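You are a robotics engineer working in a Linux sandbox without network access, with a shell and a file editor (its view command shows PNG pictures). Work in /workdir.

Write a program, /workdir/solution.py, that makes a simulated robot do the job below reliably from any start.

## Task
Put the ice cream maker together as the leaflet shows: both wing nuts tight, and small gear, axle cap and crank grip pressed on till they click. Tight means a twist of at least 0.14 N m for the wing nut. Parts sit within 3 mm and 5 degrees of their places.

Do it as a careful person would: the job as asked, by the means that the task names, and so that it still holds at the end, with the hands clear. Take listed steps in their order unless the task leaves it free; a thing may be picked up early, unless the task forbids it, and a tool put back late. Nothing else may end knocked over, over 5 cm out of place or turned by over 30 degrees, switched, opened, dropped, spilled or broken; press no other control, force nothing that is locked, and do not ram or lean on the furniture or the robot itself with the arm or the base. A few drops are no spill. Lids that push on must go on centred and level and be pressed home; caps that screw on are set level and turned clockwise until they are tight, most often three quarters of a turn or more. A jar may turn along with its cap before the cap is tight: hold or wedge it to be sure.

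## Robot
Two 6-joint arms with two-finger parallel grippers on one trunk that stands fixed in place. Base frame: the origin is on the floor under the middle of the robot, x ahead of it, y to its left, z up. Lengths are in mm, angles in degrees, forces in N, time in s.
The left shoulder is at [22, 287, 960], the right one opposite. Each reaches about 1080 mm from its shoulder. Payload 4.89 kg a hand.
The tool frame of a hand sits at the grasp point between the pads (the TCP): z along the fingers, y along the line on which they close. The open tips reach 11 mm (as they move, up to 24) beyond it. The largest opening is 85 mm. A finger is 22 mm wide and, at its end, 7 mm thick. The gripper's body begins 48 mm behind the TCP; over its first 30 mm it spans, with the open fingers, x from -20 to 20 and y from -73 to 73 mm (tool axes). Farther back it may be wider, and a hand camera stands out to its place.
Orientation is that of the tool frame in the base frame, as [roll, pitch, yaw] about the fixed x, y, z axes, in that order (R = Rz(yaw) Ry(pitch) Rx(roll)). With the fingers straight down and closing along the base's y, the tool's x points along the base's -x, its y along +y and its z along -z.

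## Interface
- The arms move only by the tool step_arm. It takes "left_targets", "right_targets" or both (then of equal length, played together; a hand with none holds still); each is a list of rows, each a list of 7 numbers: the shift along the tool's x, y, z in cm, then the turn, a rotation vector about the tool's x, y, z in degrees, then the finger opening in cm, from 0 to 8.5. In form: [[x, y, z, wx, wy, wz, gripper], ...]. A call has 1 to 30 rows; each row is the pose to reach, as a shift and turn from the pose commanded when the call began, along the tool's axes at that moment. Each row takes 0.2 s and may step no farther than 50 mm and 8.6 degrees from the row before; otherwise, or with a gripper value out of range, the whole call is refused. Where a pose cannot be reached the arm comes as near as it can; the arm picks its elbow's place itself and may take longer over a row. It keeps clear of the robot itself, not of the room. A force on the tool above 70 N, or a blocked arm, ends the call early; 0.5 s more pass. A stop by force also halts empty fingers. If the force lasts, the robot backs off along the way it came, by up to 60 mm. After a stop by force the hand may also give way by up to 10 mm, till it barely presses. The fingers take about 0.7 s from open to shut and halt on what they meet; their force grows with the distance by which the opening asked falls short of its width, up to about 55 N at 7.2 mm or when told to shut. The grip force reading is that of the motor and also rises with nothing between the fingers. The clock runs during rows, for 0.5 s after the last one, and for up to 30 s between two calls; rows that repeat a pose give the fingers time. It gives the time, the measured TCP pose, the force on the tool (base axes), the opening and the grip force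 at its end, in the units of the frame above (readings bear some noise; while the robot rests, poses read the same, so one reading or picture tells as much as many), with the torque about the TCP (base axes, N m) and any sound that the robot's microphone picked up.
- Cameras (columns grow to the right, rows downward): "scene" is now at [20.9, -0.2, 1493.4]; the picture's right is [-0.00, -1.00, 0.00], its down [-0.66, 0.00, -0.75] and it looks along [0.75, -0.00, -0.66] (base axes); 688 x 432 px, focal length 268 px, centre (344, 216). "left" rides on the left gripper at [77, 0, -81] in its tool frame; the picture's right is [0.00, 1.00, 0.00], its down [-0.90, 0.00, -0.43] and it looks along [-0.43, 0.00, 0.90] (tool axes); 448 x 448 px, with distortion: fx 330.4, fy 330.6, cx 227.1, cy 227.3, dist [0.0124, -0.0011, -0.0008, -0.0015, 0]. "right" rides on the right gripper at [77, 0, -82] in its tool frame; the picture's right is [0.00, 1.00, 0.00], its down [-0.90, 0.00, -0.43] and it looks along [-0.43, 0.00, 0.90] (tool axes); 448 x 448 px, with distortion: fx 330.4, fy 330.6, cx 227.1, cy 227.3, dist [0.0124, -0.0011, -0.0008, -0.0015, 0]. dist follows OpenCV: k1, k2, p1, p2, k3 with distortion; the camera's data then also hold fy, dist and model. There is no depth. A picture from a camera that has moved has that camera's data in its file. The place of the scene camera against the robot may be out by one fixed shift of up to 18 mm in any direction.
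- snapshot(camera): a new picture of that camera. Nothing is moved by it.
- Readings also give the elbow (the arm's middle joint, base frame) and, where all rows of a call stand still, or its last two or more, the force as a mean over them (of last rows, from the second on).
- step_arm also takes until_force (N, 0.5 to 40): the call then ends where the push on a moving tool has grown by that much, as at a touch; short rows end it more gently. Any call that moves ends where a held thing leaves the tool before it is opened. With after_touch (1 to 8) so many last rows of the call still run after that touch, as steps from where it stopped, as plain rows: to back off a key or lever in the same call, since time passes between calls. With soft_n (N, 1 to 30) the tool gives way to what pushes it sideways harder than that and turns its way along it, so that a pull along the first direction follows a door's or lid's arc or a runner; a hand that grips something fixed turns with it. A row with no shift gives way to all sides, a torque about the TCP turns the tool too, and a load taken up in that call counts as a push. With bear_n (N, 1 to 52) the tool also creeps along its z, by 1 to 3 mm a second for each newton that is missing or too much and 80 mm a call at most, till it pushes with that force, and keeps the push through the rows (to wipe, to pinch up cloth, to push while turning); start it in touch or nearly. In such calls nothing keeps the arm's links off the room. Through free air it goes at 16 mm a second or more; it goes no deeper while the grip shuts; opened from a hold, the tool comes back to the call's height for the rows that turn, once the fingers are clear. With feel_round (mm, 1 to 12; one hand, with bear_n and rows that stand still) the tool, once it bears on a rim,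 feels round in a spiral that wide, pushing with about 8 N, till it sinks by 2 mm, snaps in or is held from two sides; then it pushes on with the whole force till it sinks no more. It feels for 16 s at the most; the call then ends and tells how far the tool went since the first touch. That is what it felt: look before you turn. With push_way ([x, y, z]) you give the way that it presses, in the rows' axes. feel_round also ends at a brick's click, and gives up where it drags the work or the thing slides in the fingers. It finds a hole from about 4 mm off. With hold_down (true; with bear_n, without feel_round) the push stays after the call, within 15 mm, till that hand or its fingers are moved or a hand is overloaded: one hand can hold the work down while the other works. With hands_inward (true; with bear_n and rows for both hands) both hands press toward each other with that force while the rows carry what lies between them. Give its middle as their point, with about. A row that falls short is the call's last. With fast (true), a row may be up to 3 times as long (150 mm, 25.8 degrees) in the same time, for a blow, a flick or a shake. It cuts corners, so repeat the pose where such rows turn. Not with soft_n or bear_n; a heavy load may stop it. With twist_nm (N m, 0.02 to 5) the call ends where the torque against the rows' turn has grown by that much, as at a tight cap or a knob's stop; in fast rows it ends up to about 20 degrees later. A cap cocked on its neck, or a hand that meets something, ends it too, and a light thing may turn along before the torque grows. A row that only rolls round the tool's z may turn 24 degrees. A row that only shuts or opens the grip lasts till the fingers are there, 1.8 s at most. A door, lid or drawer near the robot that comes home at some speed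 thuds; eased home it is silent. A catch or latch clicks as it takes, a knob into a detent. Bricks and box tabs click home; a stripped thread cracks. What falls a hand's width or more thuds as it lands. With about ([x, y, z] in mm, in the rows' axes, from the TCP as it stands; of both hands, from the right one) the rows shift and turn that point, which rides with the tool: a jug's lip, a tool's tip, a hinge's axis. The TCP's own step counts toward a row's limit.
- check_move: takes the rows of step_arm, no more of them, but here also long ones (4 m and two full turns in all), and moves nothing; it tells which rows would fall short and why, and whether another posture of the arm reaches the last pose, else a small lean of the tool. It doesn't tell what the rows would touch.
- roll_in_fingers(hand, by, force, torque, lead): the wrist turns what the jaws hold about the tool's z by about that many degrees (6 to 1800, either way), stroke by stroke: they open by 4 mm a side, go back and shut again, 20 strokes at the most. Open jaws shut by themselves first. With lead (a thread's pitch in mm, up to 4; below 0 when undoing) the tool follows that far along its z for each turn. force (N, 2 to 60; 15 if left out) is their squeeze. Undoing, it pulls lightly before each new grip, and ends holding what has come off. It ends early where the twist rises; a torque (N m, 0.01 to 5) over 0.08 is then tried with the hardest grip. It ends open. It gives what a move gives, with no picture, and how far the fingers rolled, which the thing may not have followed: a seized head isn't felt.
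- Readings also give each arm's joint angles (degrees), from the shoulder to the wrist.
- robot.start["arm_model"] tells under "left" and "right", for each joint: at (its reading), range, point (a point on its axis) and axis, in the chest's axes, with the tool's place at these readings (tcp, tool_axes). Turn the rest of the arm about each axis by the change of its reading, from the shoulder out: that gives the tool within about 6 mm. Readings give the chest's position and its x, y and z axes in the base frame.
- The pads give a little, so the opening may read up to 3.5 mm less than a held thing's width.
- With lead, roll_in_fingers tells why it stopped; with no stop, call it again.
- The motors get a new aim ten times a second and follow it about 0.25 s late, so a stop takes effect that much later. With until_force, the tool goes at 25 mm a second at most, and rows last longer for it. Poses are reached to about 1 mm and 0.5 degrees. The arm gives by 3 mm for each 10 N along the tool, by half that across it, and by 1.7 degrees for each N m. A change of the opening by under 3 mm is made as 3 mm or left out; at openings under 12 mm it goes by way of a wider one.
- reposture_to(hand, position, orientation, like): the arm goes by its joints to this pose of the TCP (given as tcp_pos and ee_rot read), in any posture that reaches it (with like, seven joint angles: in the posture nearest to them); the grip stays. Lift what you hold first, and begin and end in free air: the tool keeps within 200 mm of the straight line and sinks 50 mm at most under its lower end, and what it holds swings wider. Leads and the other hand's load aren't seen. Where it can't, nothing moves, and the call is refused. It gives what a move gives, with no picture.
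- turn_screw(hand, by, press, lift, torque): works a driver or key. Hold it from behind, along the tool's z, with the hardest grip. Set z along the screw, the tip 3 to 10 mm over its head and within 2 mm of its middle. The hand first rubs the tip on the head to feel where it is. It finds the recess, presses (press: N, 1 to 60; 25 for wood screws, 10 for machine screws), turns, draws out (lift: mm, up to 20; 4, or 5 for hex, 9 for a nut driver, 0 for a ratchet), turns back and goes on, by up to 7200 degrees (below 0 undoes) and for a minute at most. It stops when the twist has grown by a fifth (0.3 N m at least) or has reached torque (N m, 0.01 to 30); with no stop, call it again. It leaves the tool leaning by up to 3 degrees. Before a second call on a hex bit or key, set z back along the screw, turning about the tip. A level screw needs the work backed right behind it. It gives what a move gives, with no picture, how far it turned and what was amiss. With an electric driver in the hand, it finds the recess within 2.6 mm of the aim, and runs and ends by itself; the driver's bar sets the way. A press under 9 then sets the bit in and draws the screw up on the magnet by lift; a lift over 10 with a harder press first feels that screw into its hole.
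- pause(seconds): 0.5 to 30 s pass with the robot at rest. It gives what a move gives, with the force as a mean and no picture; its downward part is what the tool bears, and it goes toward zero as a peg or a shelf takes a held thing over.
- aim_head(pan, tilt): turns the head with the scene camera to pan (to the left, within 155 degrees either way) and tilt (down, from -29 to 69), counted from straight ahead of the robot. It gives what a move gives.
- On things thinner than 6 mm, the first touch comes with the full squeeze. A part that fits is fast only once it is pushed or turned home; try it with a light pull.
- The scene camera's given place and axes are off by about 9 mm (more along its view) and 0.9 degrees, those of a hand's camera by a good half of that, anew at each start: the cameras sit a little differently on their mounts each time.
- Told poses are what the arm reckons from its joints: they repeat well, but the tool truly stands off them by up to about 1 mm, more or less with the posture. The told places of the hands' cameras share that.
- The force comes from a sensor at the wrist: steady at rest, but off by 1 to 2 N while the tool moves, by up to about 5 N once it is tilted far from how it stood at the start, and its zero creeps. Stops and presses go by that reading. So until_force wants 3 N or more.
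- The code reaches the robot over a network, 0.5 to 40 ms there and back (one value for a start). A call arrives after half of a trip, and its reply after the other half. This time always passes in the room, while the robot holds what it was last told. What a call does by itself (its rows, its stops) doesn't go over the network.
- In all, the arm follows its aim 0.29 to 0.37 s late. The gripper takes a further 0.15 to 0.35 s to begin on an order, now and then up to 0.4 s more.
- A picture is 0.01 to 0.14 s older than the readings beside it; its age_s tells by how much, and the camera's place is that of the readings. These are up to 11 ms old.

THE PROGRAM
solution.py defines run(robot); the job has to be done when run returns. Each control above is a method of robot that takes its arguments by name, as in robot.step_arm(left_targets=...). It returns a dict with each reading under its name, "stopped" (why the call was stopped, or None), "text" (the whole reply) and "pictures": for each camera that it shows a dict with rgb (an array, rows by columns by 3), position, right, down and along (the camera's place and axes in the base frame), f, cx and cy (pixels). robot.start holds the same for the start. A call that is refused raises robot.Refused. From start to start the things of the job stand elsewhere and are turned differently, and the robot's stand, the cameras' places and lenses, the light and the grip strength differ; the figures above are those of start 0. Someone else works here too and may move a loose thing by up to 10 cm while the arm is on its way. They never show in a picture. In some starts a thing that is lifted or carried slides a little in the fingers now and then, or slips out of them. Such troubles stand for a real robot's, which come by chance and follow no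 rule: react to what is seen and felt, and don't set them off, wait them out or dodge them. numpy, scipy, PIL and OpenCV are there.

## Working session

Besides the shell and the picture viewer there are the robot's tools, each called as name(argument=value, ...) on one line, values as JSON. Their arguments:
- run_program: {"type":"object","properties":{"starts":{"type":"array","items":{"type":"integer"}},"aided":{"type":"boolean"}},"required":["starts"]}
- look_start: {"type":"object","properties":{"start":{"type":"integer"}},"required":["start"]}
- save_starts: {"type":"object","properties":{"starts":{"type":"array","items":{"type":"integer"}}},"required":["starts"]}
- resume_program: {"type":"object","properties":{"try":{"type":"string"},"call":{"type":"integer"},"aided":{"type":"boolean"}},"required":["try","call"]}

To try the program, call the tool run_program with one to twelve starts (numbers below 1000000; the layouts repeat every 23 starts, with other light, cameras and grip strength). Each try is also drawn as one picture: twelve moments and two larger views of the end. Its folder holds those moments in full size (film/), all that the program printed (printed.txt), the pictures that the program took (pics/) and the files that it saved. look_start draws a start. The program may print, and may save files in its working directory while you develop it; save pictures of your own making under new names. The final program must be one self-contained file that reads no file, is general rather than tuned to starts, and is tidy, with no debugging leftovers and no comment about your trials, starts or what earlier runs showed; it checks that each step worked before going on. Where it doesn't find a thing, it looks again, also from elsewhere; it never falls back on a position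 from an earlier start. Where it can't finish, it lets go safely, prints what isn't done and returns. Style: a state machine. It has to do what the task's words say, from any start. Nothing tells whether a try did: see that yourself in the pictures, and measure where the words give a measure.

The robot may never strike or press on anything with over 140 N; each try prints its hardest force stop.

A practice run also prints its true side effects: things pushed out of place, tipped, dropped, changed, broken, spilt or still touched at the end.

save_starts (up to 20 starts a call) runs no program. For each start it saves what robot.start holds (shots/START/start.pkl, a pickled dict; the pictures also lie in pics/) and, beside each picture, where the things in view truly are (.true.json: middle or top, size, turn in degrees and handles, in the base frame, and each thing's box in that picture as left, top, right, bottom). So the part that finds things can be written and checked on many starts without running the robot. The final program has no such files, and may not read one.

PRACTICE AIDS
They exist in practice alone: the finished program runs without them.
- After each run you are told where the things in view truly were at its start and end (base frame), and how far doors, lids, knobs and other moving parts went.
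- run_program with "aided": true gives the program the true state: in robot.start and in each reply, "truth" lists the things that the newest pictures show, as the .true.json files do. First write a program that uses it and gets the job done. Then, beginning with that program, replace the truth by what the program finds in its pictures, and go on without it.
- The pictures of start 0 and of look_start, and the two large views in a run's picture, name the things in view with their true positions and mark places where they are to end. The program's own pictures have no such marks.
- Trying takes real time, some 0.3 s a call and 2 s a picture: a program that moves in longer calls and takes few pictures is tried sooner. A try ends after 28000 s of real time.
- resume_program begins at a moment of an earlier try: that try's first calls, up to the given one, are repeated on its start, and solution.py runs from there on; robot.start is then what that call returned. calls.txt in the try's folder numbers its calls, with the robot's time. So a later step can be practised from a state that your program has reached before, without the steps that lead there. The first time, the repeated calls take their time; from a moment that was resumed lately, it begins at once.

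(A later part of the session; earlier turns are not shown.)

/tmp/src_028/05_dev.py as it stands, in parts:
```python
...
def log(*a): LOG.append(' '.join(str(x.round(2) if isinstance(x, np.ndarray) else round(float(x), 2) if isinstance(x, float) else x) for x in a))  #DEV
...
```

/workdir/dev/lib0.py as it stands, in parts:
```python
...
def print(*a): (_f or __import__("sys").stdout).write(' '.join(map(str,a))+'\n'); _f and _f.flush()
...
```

```bash
cd /workdir; cat /tmp/s0.txt /tmp/s1.txt | awk '/missing \[\]/{n++} !/missing \[\]/{print} END{print n" complete"}'; cat /tmp/s0.txt /tmp/s1.txt | grep -o "(\(-\?[0-9.]*\), '[a-z]*')" | sort -t'(' -k2 -n | head -5 | tr '\n' ' '; python3 - <<'E'
import glob,re
out=[]
for f in sorted(glob.glob('/workdir/runs/02[5-9]_*/log.txt')+glob.glob('/workdir/runs/030_*/log.txt')):
    L=open(f).read().split('\n'); tub=None; name=''
    for i,l in enumerate(L):
        if l.startswith('found tub'): tub=[float(x) for x in re.findall(r'-?\d+\.?\d*',l[l.index('['):])[:2]]
        if l.startswith('== '): name=l.split(' call')[0].split()[-1]
        if 'held thing left' in l and l.startswith('    .') and 'w0.0' in l:
            p=[float(x) for x in re.findall(r'-?\d+\.?\d*',l[l.index('p['):])[:3]]
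            out.append((round(((p[0]-tub[0])**2+(p[1]-tub[1])**2)**.5),round(p[2]-759),name))
print(len(out)); print(sorted(out))
E
grep -h INJECT runs/030_*/log.txt | awk '{printf "%s %s/%s %s %s %s %s; ", $2,$3,$4,$5,$6,$7,$8}' | sed 's/\.[0-9]*//g'
```

```text
38 complete
(0.1, 'spacer') (0.11, 'bush') (0.12, 'can') (0.12, 'can') (0.13, 'can') 44
[(40, 263, 'can'), (41, 228, 'can'), (61, 213, 'spacer'), (83, 195, 'bush'), (88, 257, 'dasher'), (90, 199, 'cover'), (99, 218, 'grip'), (100, 178, 'nut'), (100, 208, 'cover'), (104, 188, 'grip'), (108, 195, 'nut'), (122, 186, 'gear'), (130, 168, 'bush'), (133, 70, 'nut'), (144, 185, 'wheel'), (146, 145, 'nut'), (148, 104, 'nut'), (154, 161, 'bush'), (156, 132, 'grip'), (159, 163, 'cover'), (167, 109, 'nut'), (172, 137, 'nut'), (172, 146, 'wheel'), (178, 112, 'nut'), (183, 156, 'bridge'), (184, 20, 'nut'), (188, 190, 'can'), (195, 249, 'can'), (198, 181, 'dasher'), (200, 231, 'dasher'), (206, 200, 'can'), (206, 248, 'can'), (207, 126, 'bush'), (210, 46, 'bridge'), (216, 54, 'bridge'), (229, 191, 'grip'), (244, 126, 'cover'), (247, 106, 'wheel'), (248, 111, 'gear'), (252, 110, 'nut'), (255, 104, 'bridge'), (286, 84, 'nut'), (293, 94, 'cover'), (296, 26, 'nut')]
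can 7/13 [ 2 137 161]; cover 18/20 [ 44 155 126]; bridge 7/13 [ 10 -154 147]; can 1/15 [ -8 197 34]; can 4/14 [-11 200 103] ; nut 4/10 [-53 142 54] ; bush 16/17 [ -1 -1 144]; can 13/13 [ 0 0 137]; bridge 4/13 [ -0 -229 112; grip 6/25 [ -36 -199 78]; cover 11/17 [ 27 63 179]; nut 22/23 [ -0 73 138]; nut 24/33 [-128 93 97] ; spacer 12/15 [-18 -53 194] ; dasher 24/34 [ -1 63 154]; nut 1/11 [-108 275 31] ; cap 5/14 [ -46 -146 112]; grip 9/19 [ 55 -114 151]; grip 1/17 [ 52 -101 43]; nut 17/21 [ -0 74 203]; nut 13/17 [ 16 177 89; dasher 14/34 [-22 117 128] ; dasher 7/44 [-21 108 142] ; bridge 14/15 [ 0 0 140]; dasher 13/32 [-61 124 154] ; dasher 6/33 [-27 139 140] ; cover 14/15 [ -0 0 143]; bridge 3/33 [ 26 -315 46]; nut 16/21 [-135 61 115] ; bush 3/15 [-74 275 69 ]; bush 35/38 [ -81 -327 73]; wheel 4/25 [-149 -183 104] ; can 6/13 [ 17 145 141]; can 3/13 [ 11 152 78]; can 14/15 [ -0 0 137]; dasher 3/32 [-115 171 78] ; nut 21/28 [-113 39 67] ; nut 5/27 [-123 39 67] ; nut 14/15 [-144 -15 32 ]; spacer 4/21 [-31 272 59 ]; grip 3/13 [ -51 -271 60]; grip 11/22 [ 54 -73 188]; bridge 36/39 [ -0 -0 177]; 
```

```bash
cd /workdir; ls; ls src dev runs | head -150; wc -l src/*
```

```text
dev
pics
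runs
shots
solution.py
src
start0
dev:
ba.py
base0.py
build.py
c.sh
collect.py
data.py
drops.py
dry.py
ed.py
exp.py
g1.py
g2.py
g3.py
geo.py
head.py
keep
lg.sh
lib0.py
m.png
m1.png
m2.png
mock.py
mont.py
notes.py
ns.py
resurvey.py
show.py
t_board.py
t_drop.py
t_find.py
t_head.py
t_leaf.py
t_nut.py
t_plan.py
t_surveys.py
t_why.py
tl.sh
truth.py
x0.py

runs:
003_start0
004_start4
005_start4
006_start4
007_start27
007_start4
008_start27
009_start27
010_start27
011_start27
012_start27
013_start27
014_start27
015_start27
016_start27
017_start46
017_start48
017_start54
018_start69
018_start70
018_start71
018_start72
018_start74
018_start75
018_start76
018_start77
018_start78
018_start79
018_start82
018_start83
019_start73
019_start80
019_start81
019_start84
019_start85
019_start86
019_start87
019_start88
019_start89
019_start90
019_start91
020_start27
021_start101
021_start102
021_start113
021_start94
021_start96
021_start97
022_start4
023_start4
024_start4
025_start115
025_start117
025_start118
025_start120
025_start122
025_start123
025_start124
025_start126
025_start129
025_start130
025_start133
025_start136
026_start139
026_start142
026_start144
026_start148
026_start150
026_start151
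026_start154
026_start155
026_start156
026_start157
026_start158
026_start160
027_start139
027_start142
027_start154
027_start155
027_start161
027_start162
027_start163
027_start164
027_start165
027_start166
027_start167
027_start168
028_start139
028_start154
028_start163
028_start164
028_start169
028_start170
028_start171
028_start172
028_start173
028_start174
028_start175
028_start176
029_start177
029_start178
029_start179
029_start180
029_start181
029_start182
029_start183
029_start184
029_start185
    16 src/00_head.py
     7 src/05_dev.py
   150 src/10_geometry.py
    82 src/20_shapes.py
    61 src/25_parts.py
   228 src/30_vision.py
   353 src/40_finding.py
   197 src/55_arms.py
    90 src/60_space.py
   179 src/70_planning.py
   104 src/80_handling.py
   510 src/90_assembly.py
    11 src/98_stress.py
    15 src/99_dev.py
  2003 total
```

```bash
cd /workdir; cat src/90_assembly.py
```

```text
# ---------------------------------------------------------------- the state machine

MOST_SETBACKS = 14
TIGHT, TIGHT_ENOUGH, FORK_SHUT, FORK_OPEN = 0.21, 0.165, 17.0, 44.0
MOST_PECKS = 13
BRIDGE_TWISTS = [0, 0.8, -0.8]
MESH_TWISTS = [0, *[side * 1.1 * k for k in range(1, 7) for side in (1, -1)]]


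def likeliest(spots, misses):
    """Which of some spots about a hole's supposed middle is likeliest to be over it, after the misses."""
    holes = lattice((4, 4, 0), 0.25)

    def chances(points):
        return 0.9 / (1 + np.linalg.norm(np.reshape(points, (-1, 1, 3))[..., :2] - holes[:, :2], axis=2) ** 6)

    return np.argmax(chances(spots) @ ((1 + dot(holes, holes)) ** -2 * np.prod(1 - chances(misses), axis=0)))


class Assembly:
    """Each state is a method that returns the next one; trouble of any kind leads to recover."""

    def __init__(self, robot):
        self.robot, self.crew = robot, Crew(robot)
        self.link, self.scene = self.crew.link, None
        self.step, self.thing, self.hop, self.arm = None, None, None, None
        self.sureness, self.spin, self.onward = 0.0, 0.0, None
        self.setbacks, self.hops, self.surveys, self.misses = 0, 0, 0, 0

    def run(self):
        state = self.find_table
        while state:
            log('==', state.__name__, self.step and self.step.title, 'call', CALLS[0], 'time', self.link.readings['time'])  #DEV
            try:
                state = state()
            except Exception as trouble:
                log('!! TROUBLE', repr(trouble), '' if isinstance(trouble, Trouble) else __import__('traceback').format_exc())  #DEV
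                print(f'Setback ({self.step.title if self.step else "survey"}): {trouble}')
                self.setbacks, self.onward = self.setbacks + 1, getattr(trouble, 'onward', None)
                spare = MOST_SETBACKS + 3 - self.setbacks
                state = self.recover if spare > 0 else self.give_up if spare == 0 else self.report

    # ---- finding

    def find_table(self):
        """Finds the board roughly with the head's camera."""
        picture = self.robot.start['pictures']['scene']
        for pan in (0, 25, -25, None):
            middle, share = spot_board(View(picture, told_pose(picture)))
            if share > 0.45:
                self.scene = self.crew.scene = Scene(frame(middle))
                return self.survey
            if pan is not None:
                self.robot.aim_head(pan=pan, tilt=42)
                picture = self.link.snapshot('scene')
        return self.report

    def overview(self):
        """Pictures of the whole board; the first ones also serve to calibrate the hands' cameras."""
        views = []
        for arm in self.crew.arms:
            self.arm = arm
            some = self.crew.survey(arm, (0, 25, -25)[self.surveys % 3])
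            if not self.surveys:
                arm.correction = calibrate(some)
                for view in some:
                    view.pose = told_pose(view.picture) @ arm.correction
            views += some
        self.surveys += 1
        self.scene.refit_board(views)
        return views

    def least_merit(self):
        """A doubtful find of a lost part counts only once a whole search has shown nothing better."""
        return SURE if self.thing and not self.misses else FOUND

    def survey(self):
        """Looks everywhere for the things that are missing."""
        views, scene = self.overview(), self.scene
        scene.search(views, scene.board[:3, 3], (300, 480), self.least_merit())
        if scene.tub.pose is None or self.step and self.wanted().pose is None:
            self.misses += 1
            raise Trouble('something is missing')
        scene.tub.pose = frame(scene.tub.pose[:3, 3], turn(UP, wrap(heading(scene.tub.pose[:3, 0]), 180)))
        return self.choose

    def get_bearings(self):
        """Finds the board and the machine anew, as a thing may be gone because all was pushed aside."""
        self.scene.refit_machine(self.overview())
        return self.choose

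    def undone(self):
        done = [thing.step for thing in self.scene.things if thing.fast] if self.scene else []
        return [step for step in STEPS if step not in done]

    def wanted(self):
        """The part for the step; of two, one that is in place comes first, and then one that has been found."""
        things = [t for t in self.scene.things if t.kind.name == self.step.name and t.step in (None, self.step)]
        return min(things, key=lambda t: (t.step is None, t.pose is None, t is not self.thing))

    def choose(self):
        """Takes up the first step of the leaflet that is not done."""
        if self.scene.tub.pose is None:
            return self.survey
        if not self.undone():
            return self.withdraw
        self.step = self.undone()[0]
        self.thing = self.wanted()
        if self.thing.step:
            return self.check
        return self.seek if self.thing.pose is None else self.look

    def seek(self):
        """Looks for a lost part around its last place, from other sides each time, and then everywhere."""
        if self.thing.last_seen is not None:
            spot = np.append(self.thing.last_seen[:2], BOARD_TOP)
            views = self.crew.views_of(spot, 120, 3, best_lean=(22, 46, 10)[self.misses % 3])
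            self.scene.search(views, spot, (150, 150), self.least_merit())
        return self.survey if self.wanted().pose is None else self.choose

    def look(self):
        """Finds the part's pose anew from close by."""
        thing = self.thing
        views = self.crew.views_of(thing.middle, thing.shape.radius, 2 + (len(thing.kind.rests) > 1), thing)
        self.scene.prepare(views, thing)
        fits = [one for ground in self.scene.grounds(thing) for one in (
            match(thing.kind, thing.middle, views, ground), settle_on(thing.kind, thing.pose, views, ground))]
        score, pose = max(fits, key=first)
        log('look', score, show(pose)); note('look', views, [(thing.shape, pose)]); truth(thing)  #DEV
        self.sureness = agreement(thing.shape, pose, views)
        if score < FOUND or self.sureness < SEEN:
            self.scene.false_leads.append(thing.middle)
            thing.lose(thing.middle)
            raise Trouble('the part is not where it was', self.get_bearings)
        thing.pose, thing.last_seen, self.misses = pose, None, 0
        return self.plan

    # ---- taking and leaving

    def rest(self):
        """How high the part's foot rests in the machine before it is fastened."""
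        return self.step.seat[2] + self.step.proud

    def seat(self):
        """Where the part's foot belongs; the place of the crank grip turns with the wheel."""
        pose = self.scene.tub.pose @ frame(self.step.seat)
        if self.step.name == 'grip':
            pose[:2, 3] = apply(self.scene.built('wheel').pose, (PIN_X, 0, 10))[:2]
        return pose

    def goals(self):
        """The poses in which the part may rest there."""
        return np.array([self.seat() @ frame(UP * self.step.proud, turn(UP, spin)) for spin in self.spins()])

    def spins(self):
        return range(0, 360, self.step.name != 'nut' and self.thing.kind.period or 15)

    def headroom(self):
        """How high over that rest the part is brought: just over its first gate, but clear of the studs."""
        return max(HOVER, self.step.gates[0][1] + 8) - self.rest()

    def plan(self):
        self.hop = plan_hop(self.crew.space(self.thing), self.crew.arms, self.thing, self.goals(), self.headroom() + 15)
        self.hops += 1
        log('plan', describe(self.thing), self.hop.price, self.hop.arm.name, 'w', self.hop.width, 'lean', tilt_of(self.hop.start @ self.hop.grasp @ frame(rotation=UPSIDE_DOWN)), 'to', self.hop.landing and show(self.hop.landing[0]))  #DEV
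        if not np.isfinite(self.hop.price) or self.hops > 4 * len(STEPS):
            raise Trouble('no grasp suits the part')
        self.arm, self.thing.pose = self.hop.arm, self.hop.start
        return self.pick

    def pick(self):
        arm, thing, hop = self.arm, self.thing, self.hop
        self.crew.travel(arm, backed(thing.pose @ hop.grasp, READY), hop.width + SPARE)
        view = arm.photograph()
        self.scene.prepare([view], thing)
        score, pose = track(thing.shape, thing.pose, [view], (2, 2, 0.15, 0.7, 0.7, 2), lattice((8, 8, 0), 1))
        log('ready', score, 'of', self.sureness, show(inverse(thing.pose) @ pose)); note('ready', [view], [(thing.shape, pose)]); truth(thing)  #DEV
        if score < 0.5 * self.sureness:
            raise Trouble('the part has moved')
        thing.pose, tool = pose, pose @ hop.grasp
        thing.failed_grasps.append(tool)
        if max(gap(arm.aim, backed(tool, READY))) > 2:
            arm.move(backed(tool, READY))
        if arm.creep(tool, 5, 4.5) > 3:
            raise Trouble('the fingers met something')
        if not self.link.readings['stopped']:
            arm.settle(tool)
        arm.grip(0)
        held = inverse(arm.pose) @ thing.pose
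        jaws = held @ hop.grasp
        held = shifted(turned(held, swing(jaws[:3, 1], (0, 1, 0)), jaws[:3, 3]), (0, -jaws[1, 3], 0))
        thing.pose, thing.held, self.link.sounds = None, held, []
        self.make_sure_of_load()
        if arm.shift(UP * 14, 5, until_force=15):
            raise Trouble('the part is caught')
        self.make_sure_of_load()
        return self.set_down if hop.landing else self.line_up

    def holding(self):
        return 0.4 * self.hop.width < self.arm.width < self.hop.width + 6

    def make_sure_of_load(self):
        if not self.holding():
            raise Trouble('the part is not in the hand')

    def let_go(self):
        """Opens the hand and draws it back; the part stays where it is."""
        arm, thing = self.arm, self.thing
        thing.pose, thing.held = arm.pose @ thing.held, None
        arm.grip(max(self.hop.width, arm.width) + SPARE)
        arm.move(arm.in_reach(backed(arm.aim, READY)), 15)

    def set_down(self):
        """Leaves the part on the mat, where a better grasp can be had."""
        arm, thing, space = self.arm, self.thing, self.crew.space()
        start, landing = self.hop.start, self.hop.landing
        ways = [landing] if landing else [(start, start), *landings(space, thing.kind, start[:3, :3])]
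        tools = np.array([alike(way[0], thing.kind.period) @ inverse(thing.held) for way in ways])
        prices = tool_prices(space, [arm], tools.reshape(-1, 4, 4), self.hop.width, 'leave')[0]
        prices += [(way[0][2, 3] - BOARD_TOP) / 10 for way in ways for _ in tools[0]]
        way, spin = np.unravel_index(np.argmin(prices), tools.shape[:2])
        tool = tools[way, spin]
        self.crew.travel(arm, shifted(tool, UP * 22))
        self.make_sure_of_load()
        arm.creep(shifted(tool, UP * -3), 2.5, 4)
        log('set down', show(arm.pose @ thing.held))  #DEV
        self.let_go()
        thing.pose = ways[way][1]
        return self.choose if self.setbacks < MOST_SETBACKS else self.withdraw

    # ---- building in

    def sight(self, base):
        """Refits the part in the hand, the machine and the part of it that comes next from a new picture."""
        self.make_sure_of_load()
        view = self.arm.photograph()
        if self.scene.refit_held(self.thing, view) < GLIMPSED and self.thing.shape.radius < 30:
            raise Trouble('the part sits badly in the hand')
        self.scene.refit_machine([view])
        if base is not self.scene.tub:
            self.scene.refit_part(base, [view])

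    def line_up(self):
        """Holds the part over its place, turned as suits the arm best."""
        for again in range(3):
            tools = self.goals() @ inverse(self.thing.held)
            prices = tool_prices(self.crew.space(), [self.arm], tools, self.hop.width, 'build', self.headroom())[0]
            prices += [gap(tool, self.arm.pose)[1] / (30 if again else 300) for tool in tools]
            if not np.isfinite(prices.min()):
                raise Trouble('this grasp does not suit the machine')
            self.spin, hover = self.spins()[np.argmin(prices)], shifted(tools[np.argmin(prices)], UP * self.headroom())
            if again and max(gap(self.arm.pose, hover)) < 5:
                break
            self.crew.travel(self.arm, hover)
            self.sight(self.scene.built(self.step.gates[0][0]))
        return self.insert

    def foot(self):
        """The height of the foot of the part in the hand over the tub's."""
        return (self.arm.pose @ self.thing.held - self.scene.tub.pose)[2, 3]

    def centred(self, base, height, twist=0):
        """The pose of the part with its foot at a height, centred on a part of the machine."""
        tub, spin = self.scene.tub.pose, self.spin + twist
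        if self.step.name == 'wheel':
            spin -= wrap(heading(self.scene.built('gear').pose[:3, 0]) - heading(tub[:3, 0]), 36) * 10 / 28
        if base.kind.name == 'gear':
            spot = (self.arm.pose @ self.thing.held)[:3, 3]
        else:
            spot = apply(base.pose, np.subtract((*self.step.seat[:2], height), base.step.seat if base.step else 0))
        return frame((*spot[:2], tub[2, 3] + height), tub[:3, :3] @ turn(UP, spin))

    def pass_gate(self, base, height, floor):
        """Lowers the part through a gate; where it lands on a rim, it tries the spots around."""
        arm, thing, misses, meshing = self.arm, self.thing, [], base.kind.name == 'gear'
        through, bottom = height - min(4.5, 0.55 * (height - floor)), floor - 4 * (floor < self.rest() + 1)
        twists = MESH_TWISTS if meshing else BRIDGE_TWISTS if self.step.name == 'bridge' else [0]
        if self.foot() > height + 14:
            if arm.creep(self.centred(base, height + 7) @ inverse(thing.held), 5, 5) > 4:
                raise Trouble('the part met something on its way down')
            self.sight(base)
        for attempt, twist in zip(range(MOST_PECKS), itertools.cycle(twists)):
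            if self.foot() < through:
                return
            if attempt in (2, 6) and not meshing:
                arm.shift(UP * 4, 4)
                self.sight(base)
            goal = self.centred(base, max(self.foot(), height + 2.5), twist)
            if gap(goal, arm.pose @ thing.held)[1] > (1 if len(twists) == 1 else 0.45):
                arm.move(goal @ inverse(thing.held))
            off = (arm.pose @ thing.held - goal)[:3, 3]
            steps = lattice((3, 3, 0), 1) * (not meshing) - off.round() * (1, 1, 0)
            tried = [(tool @ thing.held - goal)[:3, 3] for tool, other in misses if other == twist]
            arm.peck(steps[likeliest(off + steps, tried)], max(-off[2].round(), 0), self.foot() - bottom, 4)
            log('peck', attempt, 'off', (arm.pose @ thing.held - goal)[:2, 3], 'foot', self.foot(), 'gate', height)  #DEV
            self.make_sure_of_load()
            misses.append((arm.pose, twist))
            if self.foot() > through and not meshing:
                arm.shift(UP * (through - 2 - self.foot()), 1.5, until_force=10)
                log('  push', (arm.pose @ thing.held - goal)[:2, 3], 'foot', self.foot())  #DEV
        if self.foot() > through:
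            raise Trouble('the part finds no way in')

    def insert(self):
        gates, rest = self.step.gates, self.rest()
        for (name, height), floor in zip(gates, [height + 6 for _, height in gates[1:]] + [rest]):
            self.pass_gate(self.scene.built(name), height, floor)
        if self.foot() > rest + 1.5 or not self.link.readings['stopped']:
            self.arm.shift(UP * (rest - 8 - self.foot()), 2, until_force=6)
        log('seated', self.foot(), 'of', rest)  #DEV
        self.make_sure_of_load()
        self.let_go()
        self.note_in_place(self.thing.pose)
        return self.check

    def note_in_place(self, pose):
        self.thing.pose = upright(frame((*pose[:2, 3], self.scene.tub.pose[2, 3] + self.rest()), pose[:3, :3]))
        self.thing.step, self.thing.last_seen, self.thing.failed_grasps = self.step, None, []

    # ---- fastening

    def best_hand(self, tools, prices):
        """Makes the arm with the cheapest of some tool poses the working one, and gives that pose."""
        arm, best = np.unravel_index(np.argmin(prices), prices.shape)
        if not np.isfinite(prices.min()):
            raise Trouble('no hand gets there')
        self.arm = self.crew.arms[arm]
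        return tools[best]

    def fork_point(self):
        return apply(self.scene.built('bridge').pose, (*self.step.seat[:2], 15))

    def screw(self):
        """Turns the nut down by half turns: with the fingers as a loose fork about its wings, at last in a grip."""
        arms, nut = self.crew.arms, self.thing
        forks = np.array([backed(frame(rotation=tool_axes(heading(self.fork_point() - arm.base), lean)), 22)
                          for arm in arms for lean in range(17)])
        tools = frame(self.fork_point()) @ forks
        fork = self.best_hand(forks, np.array([arm.strain(tools) + 30 * (1 + tools[:, 2, 2]) + (arm is not self.arm) / 3
                                               for arm in arms]))
        arm, start = self.arm, (heading(nut.pose[:3, 0] @ fork[:3, :3]) + 125) % 180 - 125

        def over_wings(height):
            return arm.in_reach(frame(self.fork_point() + UP * height) @ fork @ frame(rotation=turn(UP, start)))

        def rolled():
            return heading(arm.pose[:3, 0] @ fork[:3, :3])

        self.crew.travel(arm, over_wings(35), FORK_OPEN)
        view = arm.photograph()
        self.scene.refit_machine([view])
        self.scene.refit_part(self.scene.built('bridge'), [view])
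        arm.move(over_wings(22), rest=0)
        if arm.creep(over_wings(0), 4, 5) > 3:
            raise Trouble('the fingers met something')
        arm.settle(over_wings(0))
        loose_strokes, twist = min(2 * (nut.pose[2, 3] - self.seat()[2, 3]) - 3, 10), 0
        log('screw lean', tilt_of(fork @ frame(rotation=UPSIDE_DOWN)), 'loose', loose_strokes)  #DEV
        for stroke in range(17):
            slack = arm.reading('ft_torque')[2]
            arm.opening, pace, end = (FORK_SHUT, 23.9, 95) if stroke < loose_strokes else (0, 9.5, 85)
            while rolled() < end - 5 and not twist:
                if not arm.roll(end - rolled(), pace, twist_nm=0.1):
                    break
                twist = self.tighten(slack)
            log('stroke', stroke, 'angle', rolled(), 'twist', twist)  #DEV
            arm.opening = FORK_OPEN
            if twist:
                break
            arm.roll(-95 - end, 23.9)
        arm.grip(FORK_OPEN)
        arm.shift(UP * 35, 15)
        nut.fast = twist > TIGHT_ENOUGH
        if not nut.fast:
            raise Trouble('the nut is not tight')
        print(f'The {self.step.title} is tight: {twist:.2f} N m.')
        return self.check

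    def tighten(self, slack):
        """Turns on in small steps and gives the twist that the nut has borne, or 0 if it still runs freely."""
        twists, self.arm.opening = [], 0
        for step in range(13):
            self.arm.roll(3.5, 4)
            twist = self.arm.reading('ft_torque')[2] - slack
            if twist > TIGHT:
                return twist
            twists += [twist] * bool(twist > 0.085)
            if len(twists) > 6 or step > 5 and not twists:
                break
        return np.mean(sorted(twists)[-3:]) if len(twists) > 2 else 0

    def press(self):
        """Presses on the part's top with the edge of the fingers, harder and harder, till it clicks."""
        thing, opening = self.thing, 14.0 * (self.step.name == 'gear')
        top = apply(thing.pose, (0, 0, thing.shape.vertices[:, 2].max()))
        edges = [frame(-axes @ (9.5 * np.sign(lean), 0, fingertip(opening)), axes)
                 for lean in range(-52, 53, 8) if abs(lean) > 8 for axes in [tool_axes(way, lean) for way in ROUND]]
        tools = frame(top + UP * 2) @ np.array(edges)
        prices = tool_prices(self.crew.space(thing), self.crew.arms, tools, opening - SPARE, 'take')
        prices += [[gap(tool, arm.pose)[1] / 200 + (arm is not self.arm) for tool in tools] for arm in self.crew.arms]
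        touch, arm = shifted(self.best_hand(edges, prices), top), self.arm
        self.crew.travel(arm, shifted(touch, UP * 30), opening)
        arm.move(shifted(touch, UP * 8))
        slack = arm.reading('wrist_force')
        arm.move(shifted(touch, UP * -4), 1.5, until_force=3.5)
        for force in np.linspace(0, self.step.press, 11)[1:]:
            if self.link.heard('snap') or (touch - arm.pose)[2, 3] > self.step.proud + 5:
                break
            arm.bear(self.thrust() * force - (arm.reading('wrist_force') - slack))
        arm.shift(UP * 50, 15)
        if not self.link.heard('snap'):
            raise Trouble('the part did not click')
        return self.check

    def thrust(self):
        """The way a pressed part pushes back; the grip is pressed toward the axle lest it lever the cap off."""
        if self.step.name != 'grip':
            return UP
        return UP + 0.35 * self.scene.built('wheel').pose[:3, 0]

    # ---- checking

    def heed_sounds(self):
        """A click tells that the part is fast, and a pop that the axle cap is no longer."""
        if self.step.press and self.link.heard('snap'):
            self.thing.fast = True
        if self.link.heard('pop') and self.step.name == 'grip':
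            self.scene.built('cap').fast = False
        self.link.sounds = []

    def find_in_machine(self, views):
        """The agreement and the pose of the part at its seat, where it may also sit high or cocked."""
        shape, seat = self.thing.shape, frame(self.seat()[:3, 3], upright(self.thing.pose)[:3, :3])
        turns = set(np.linspace(-0.5, 0.5, 13)[1:] * (self.thing.kind.period % 360))
        self.scene.prepare(views, self.thing)
        score, pose = track(shape, seat, views, (1, 1, 0.5, 1, 1, 3), lattice((3, 3, 6), 1) + UP * 6,
                            spun(seat, UP, turns, seat[:3, 3]))
        if score < 0.4 and not self.thing.fast:
            angles = np.arange(1, 4) * min(15, 300 / shape.radius)
            cocked = [one for axis in circle(1, 8) for one in spun(seat, (*axis, 0), angles, apply(seat, shape.middle))]
            score, pose = track(shape, pose, views, (1, 1, 1, 1, 1, 3), lattice((6, 6, 6), 1.5) + UP * 6, cocked,
                                (0.1, 0.1))
        return score, pose

    def check(self):
        """Looks whether the part sits where it should, and has it fastened if it is not fast yet."""
        thing, step = self.thing, self.step
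        self.heed_sounds()
        views = self.crew.views_of(thing.middle, thing.shape.radius, 2, thing, arm=self.arm, best_lean=46)
        if not self.scene.refit_machine(views):
            raise Trouble('the machine is not where it was', self.get_bearings)
        score, pose = self.find_in_machine(views)
        off = (pose - self.seat())[:3, 3]
        log('check', score, 'off', off, 'tilt', tilt_of(pose), 'yaw', heading(pose[:3, 0])); note('check', views, [(thing.shape, pose)]); truth(thing)  #DEV
        if score > SEEN:
            thing.pose = pose
        if thing.fast:
            return self.choose
        if score < SEEN:
            thing.lose(self.seat()[:3, 3])
            raise Trouble('the part is not in the machine')
        if np.hypot(*off[:2]) > 3 or off[2] > step.proud + 2.5 or tilt_of(pose) > 5:
            thing.step, self.sureness = None, score
            raise Trouble('the part is out of place', self.plan)
        if step.name == 'bridge':
            thing.pose = self.scene.tub.pose @ BRIDGE_SEAT
        thing.fast = not step.proud
        return self.choose if thing.fast else self.press if step.press else self.screw

    # ---- trouble and the end

    def recover(self):
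        """Gets the hand clear, with its part set down safely, and starts the step again."""
        arm, thing, onward = self.arm, self.thing, self.onward or self.choose
        if thing and thing.held is not None:
            if self.holding():
                self.hop = self.hop._replace(landing=None)
                if not arm.shift(UP * 35, 5, until_force=15):
                    return self.set_down
                self.let_go()
            else:
                pose = arm.pose @ thing.held
                thing.lose(apply(pose, thing.shape.middle))
                if np.hypot(*(pose - self.goals()[0])[:2, 3]) < 12:
                    self.note_in_place(pose)
                    onward = self.check
                arm.grip(max(self.hop.width, arm.width) + SPARE)
        if arm and arm.pose[2, 3] < BOARD_TOP + 220:
            arm.move(arm.in_reach(backed(arm.pose, 40)), 10, until_force=15)
        return onward if self.setbacks < MOST_SETBACKS else self.withdraw

    def give_up(self):
        """When even recovering fails: lowers what the hand holds till it rests on something, and lets go."""
        if self.thing and self.thing.held is not None:
            self.arm.shift(UP * (BOARD_TOP - self.arm.pose[2, 3]), 5, until_force=5)
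            self.let_go()
        return self.withdraw

    def withdraw(self):
        self.crew.park(*self.crew.arms)
        return self.report

    def report(self):
        undone = ', '.join(step.title for step in self.undone())
        print(f'Not done: {undone}.' if undone else 'The ice cream maker is put together.')
        return None


def run(robot):
    Assembly(robot).run()
```

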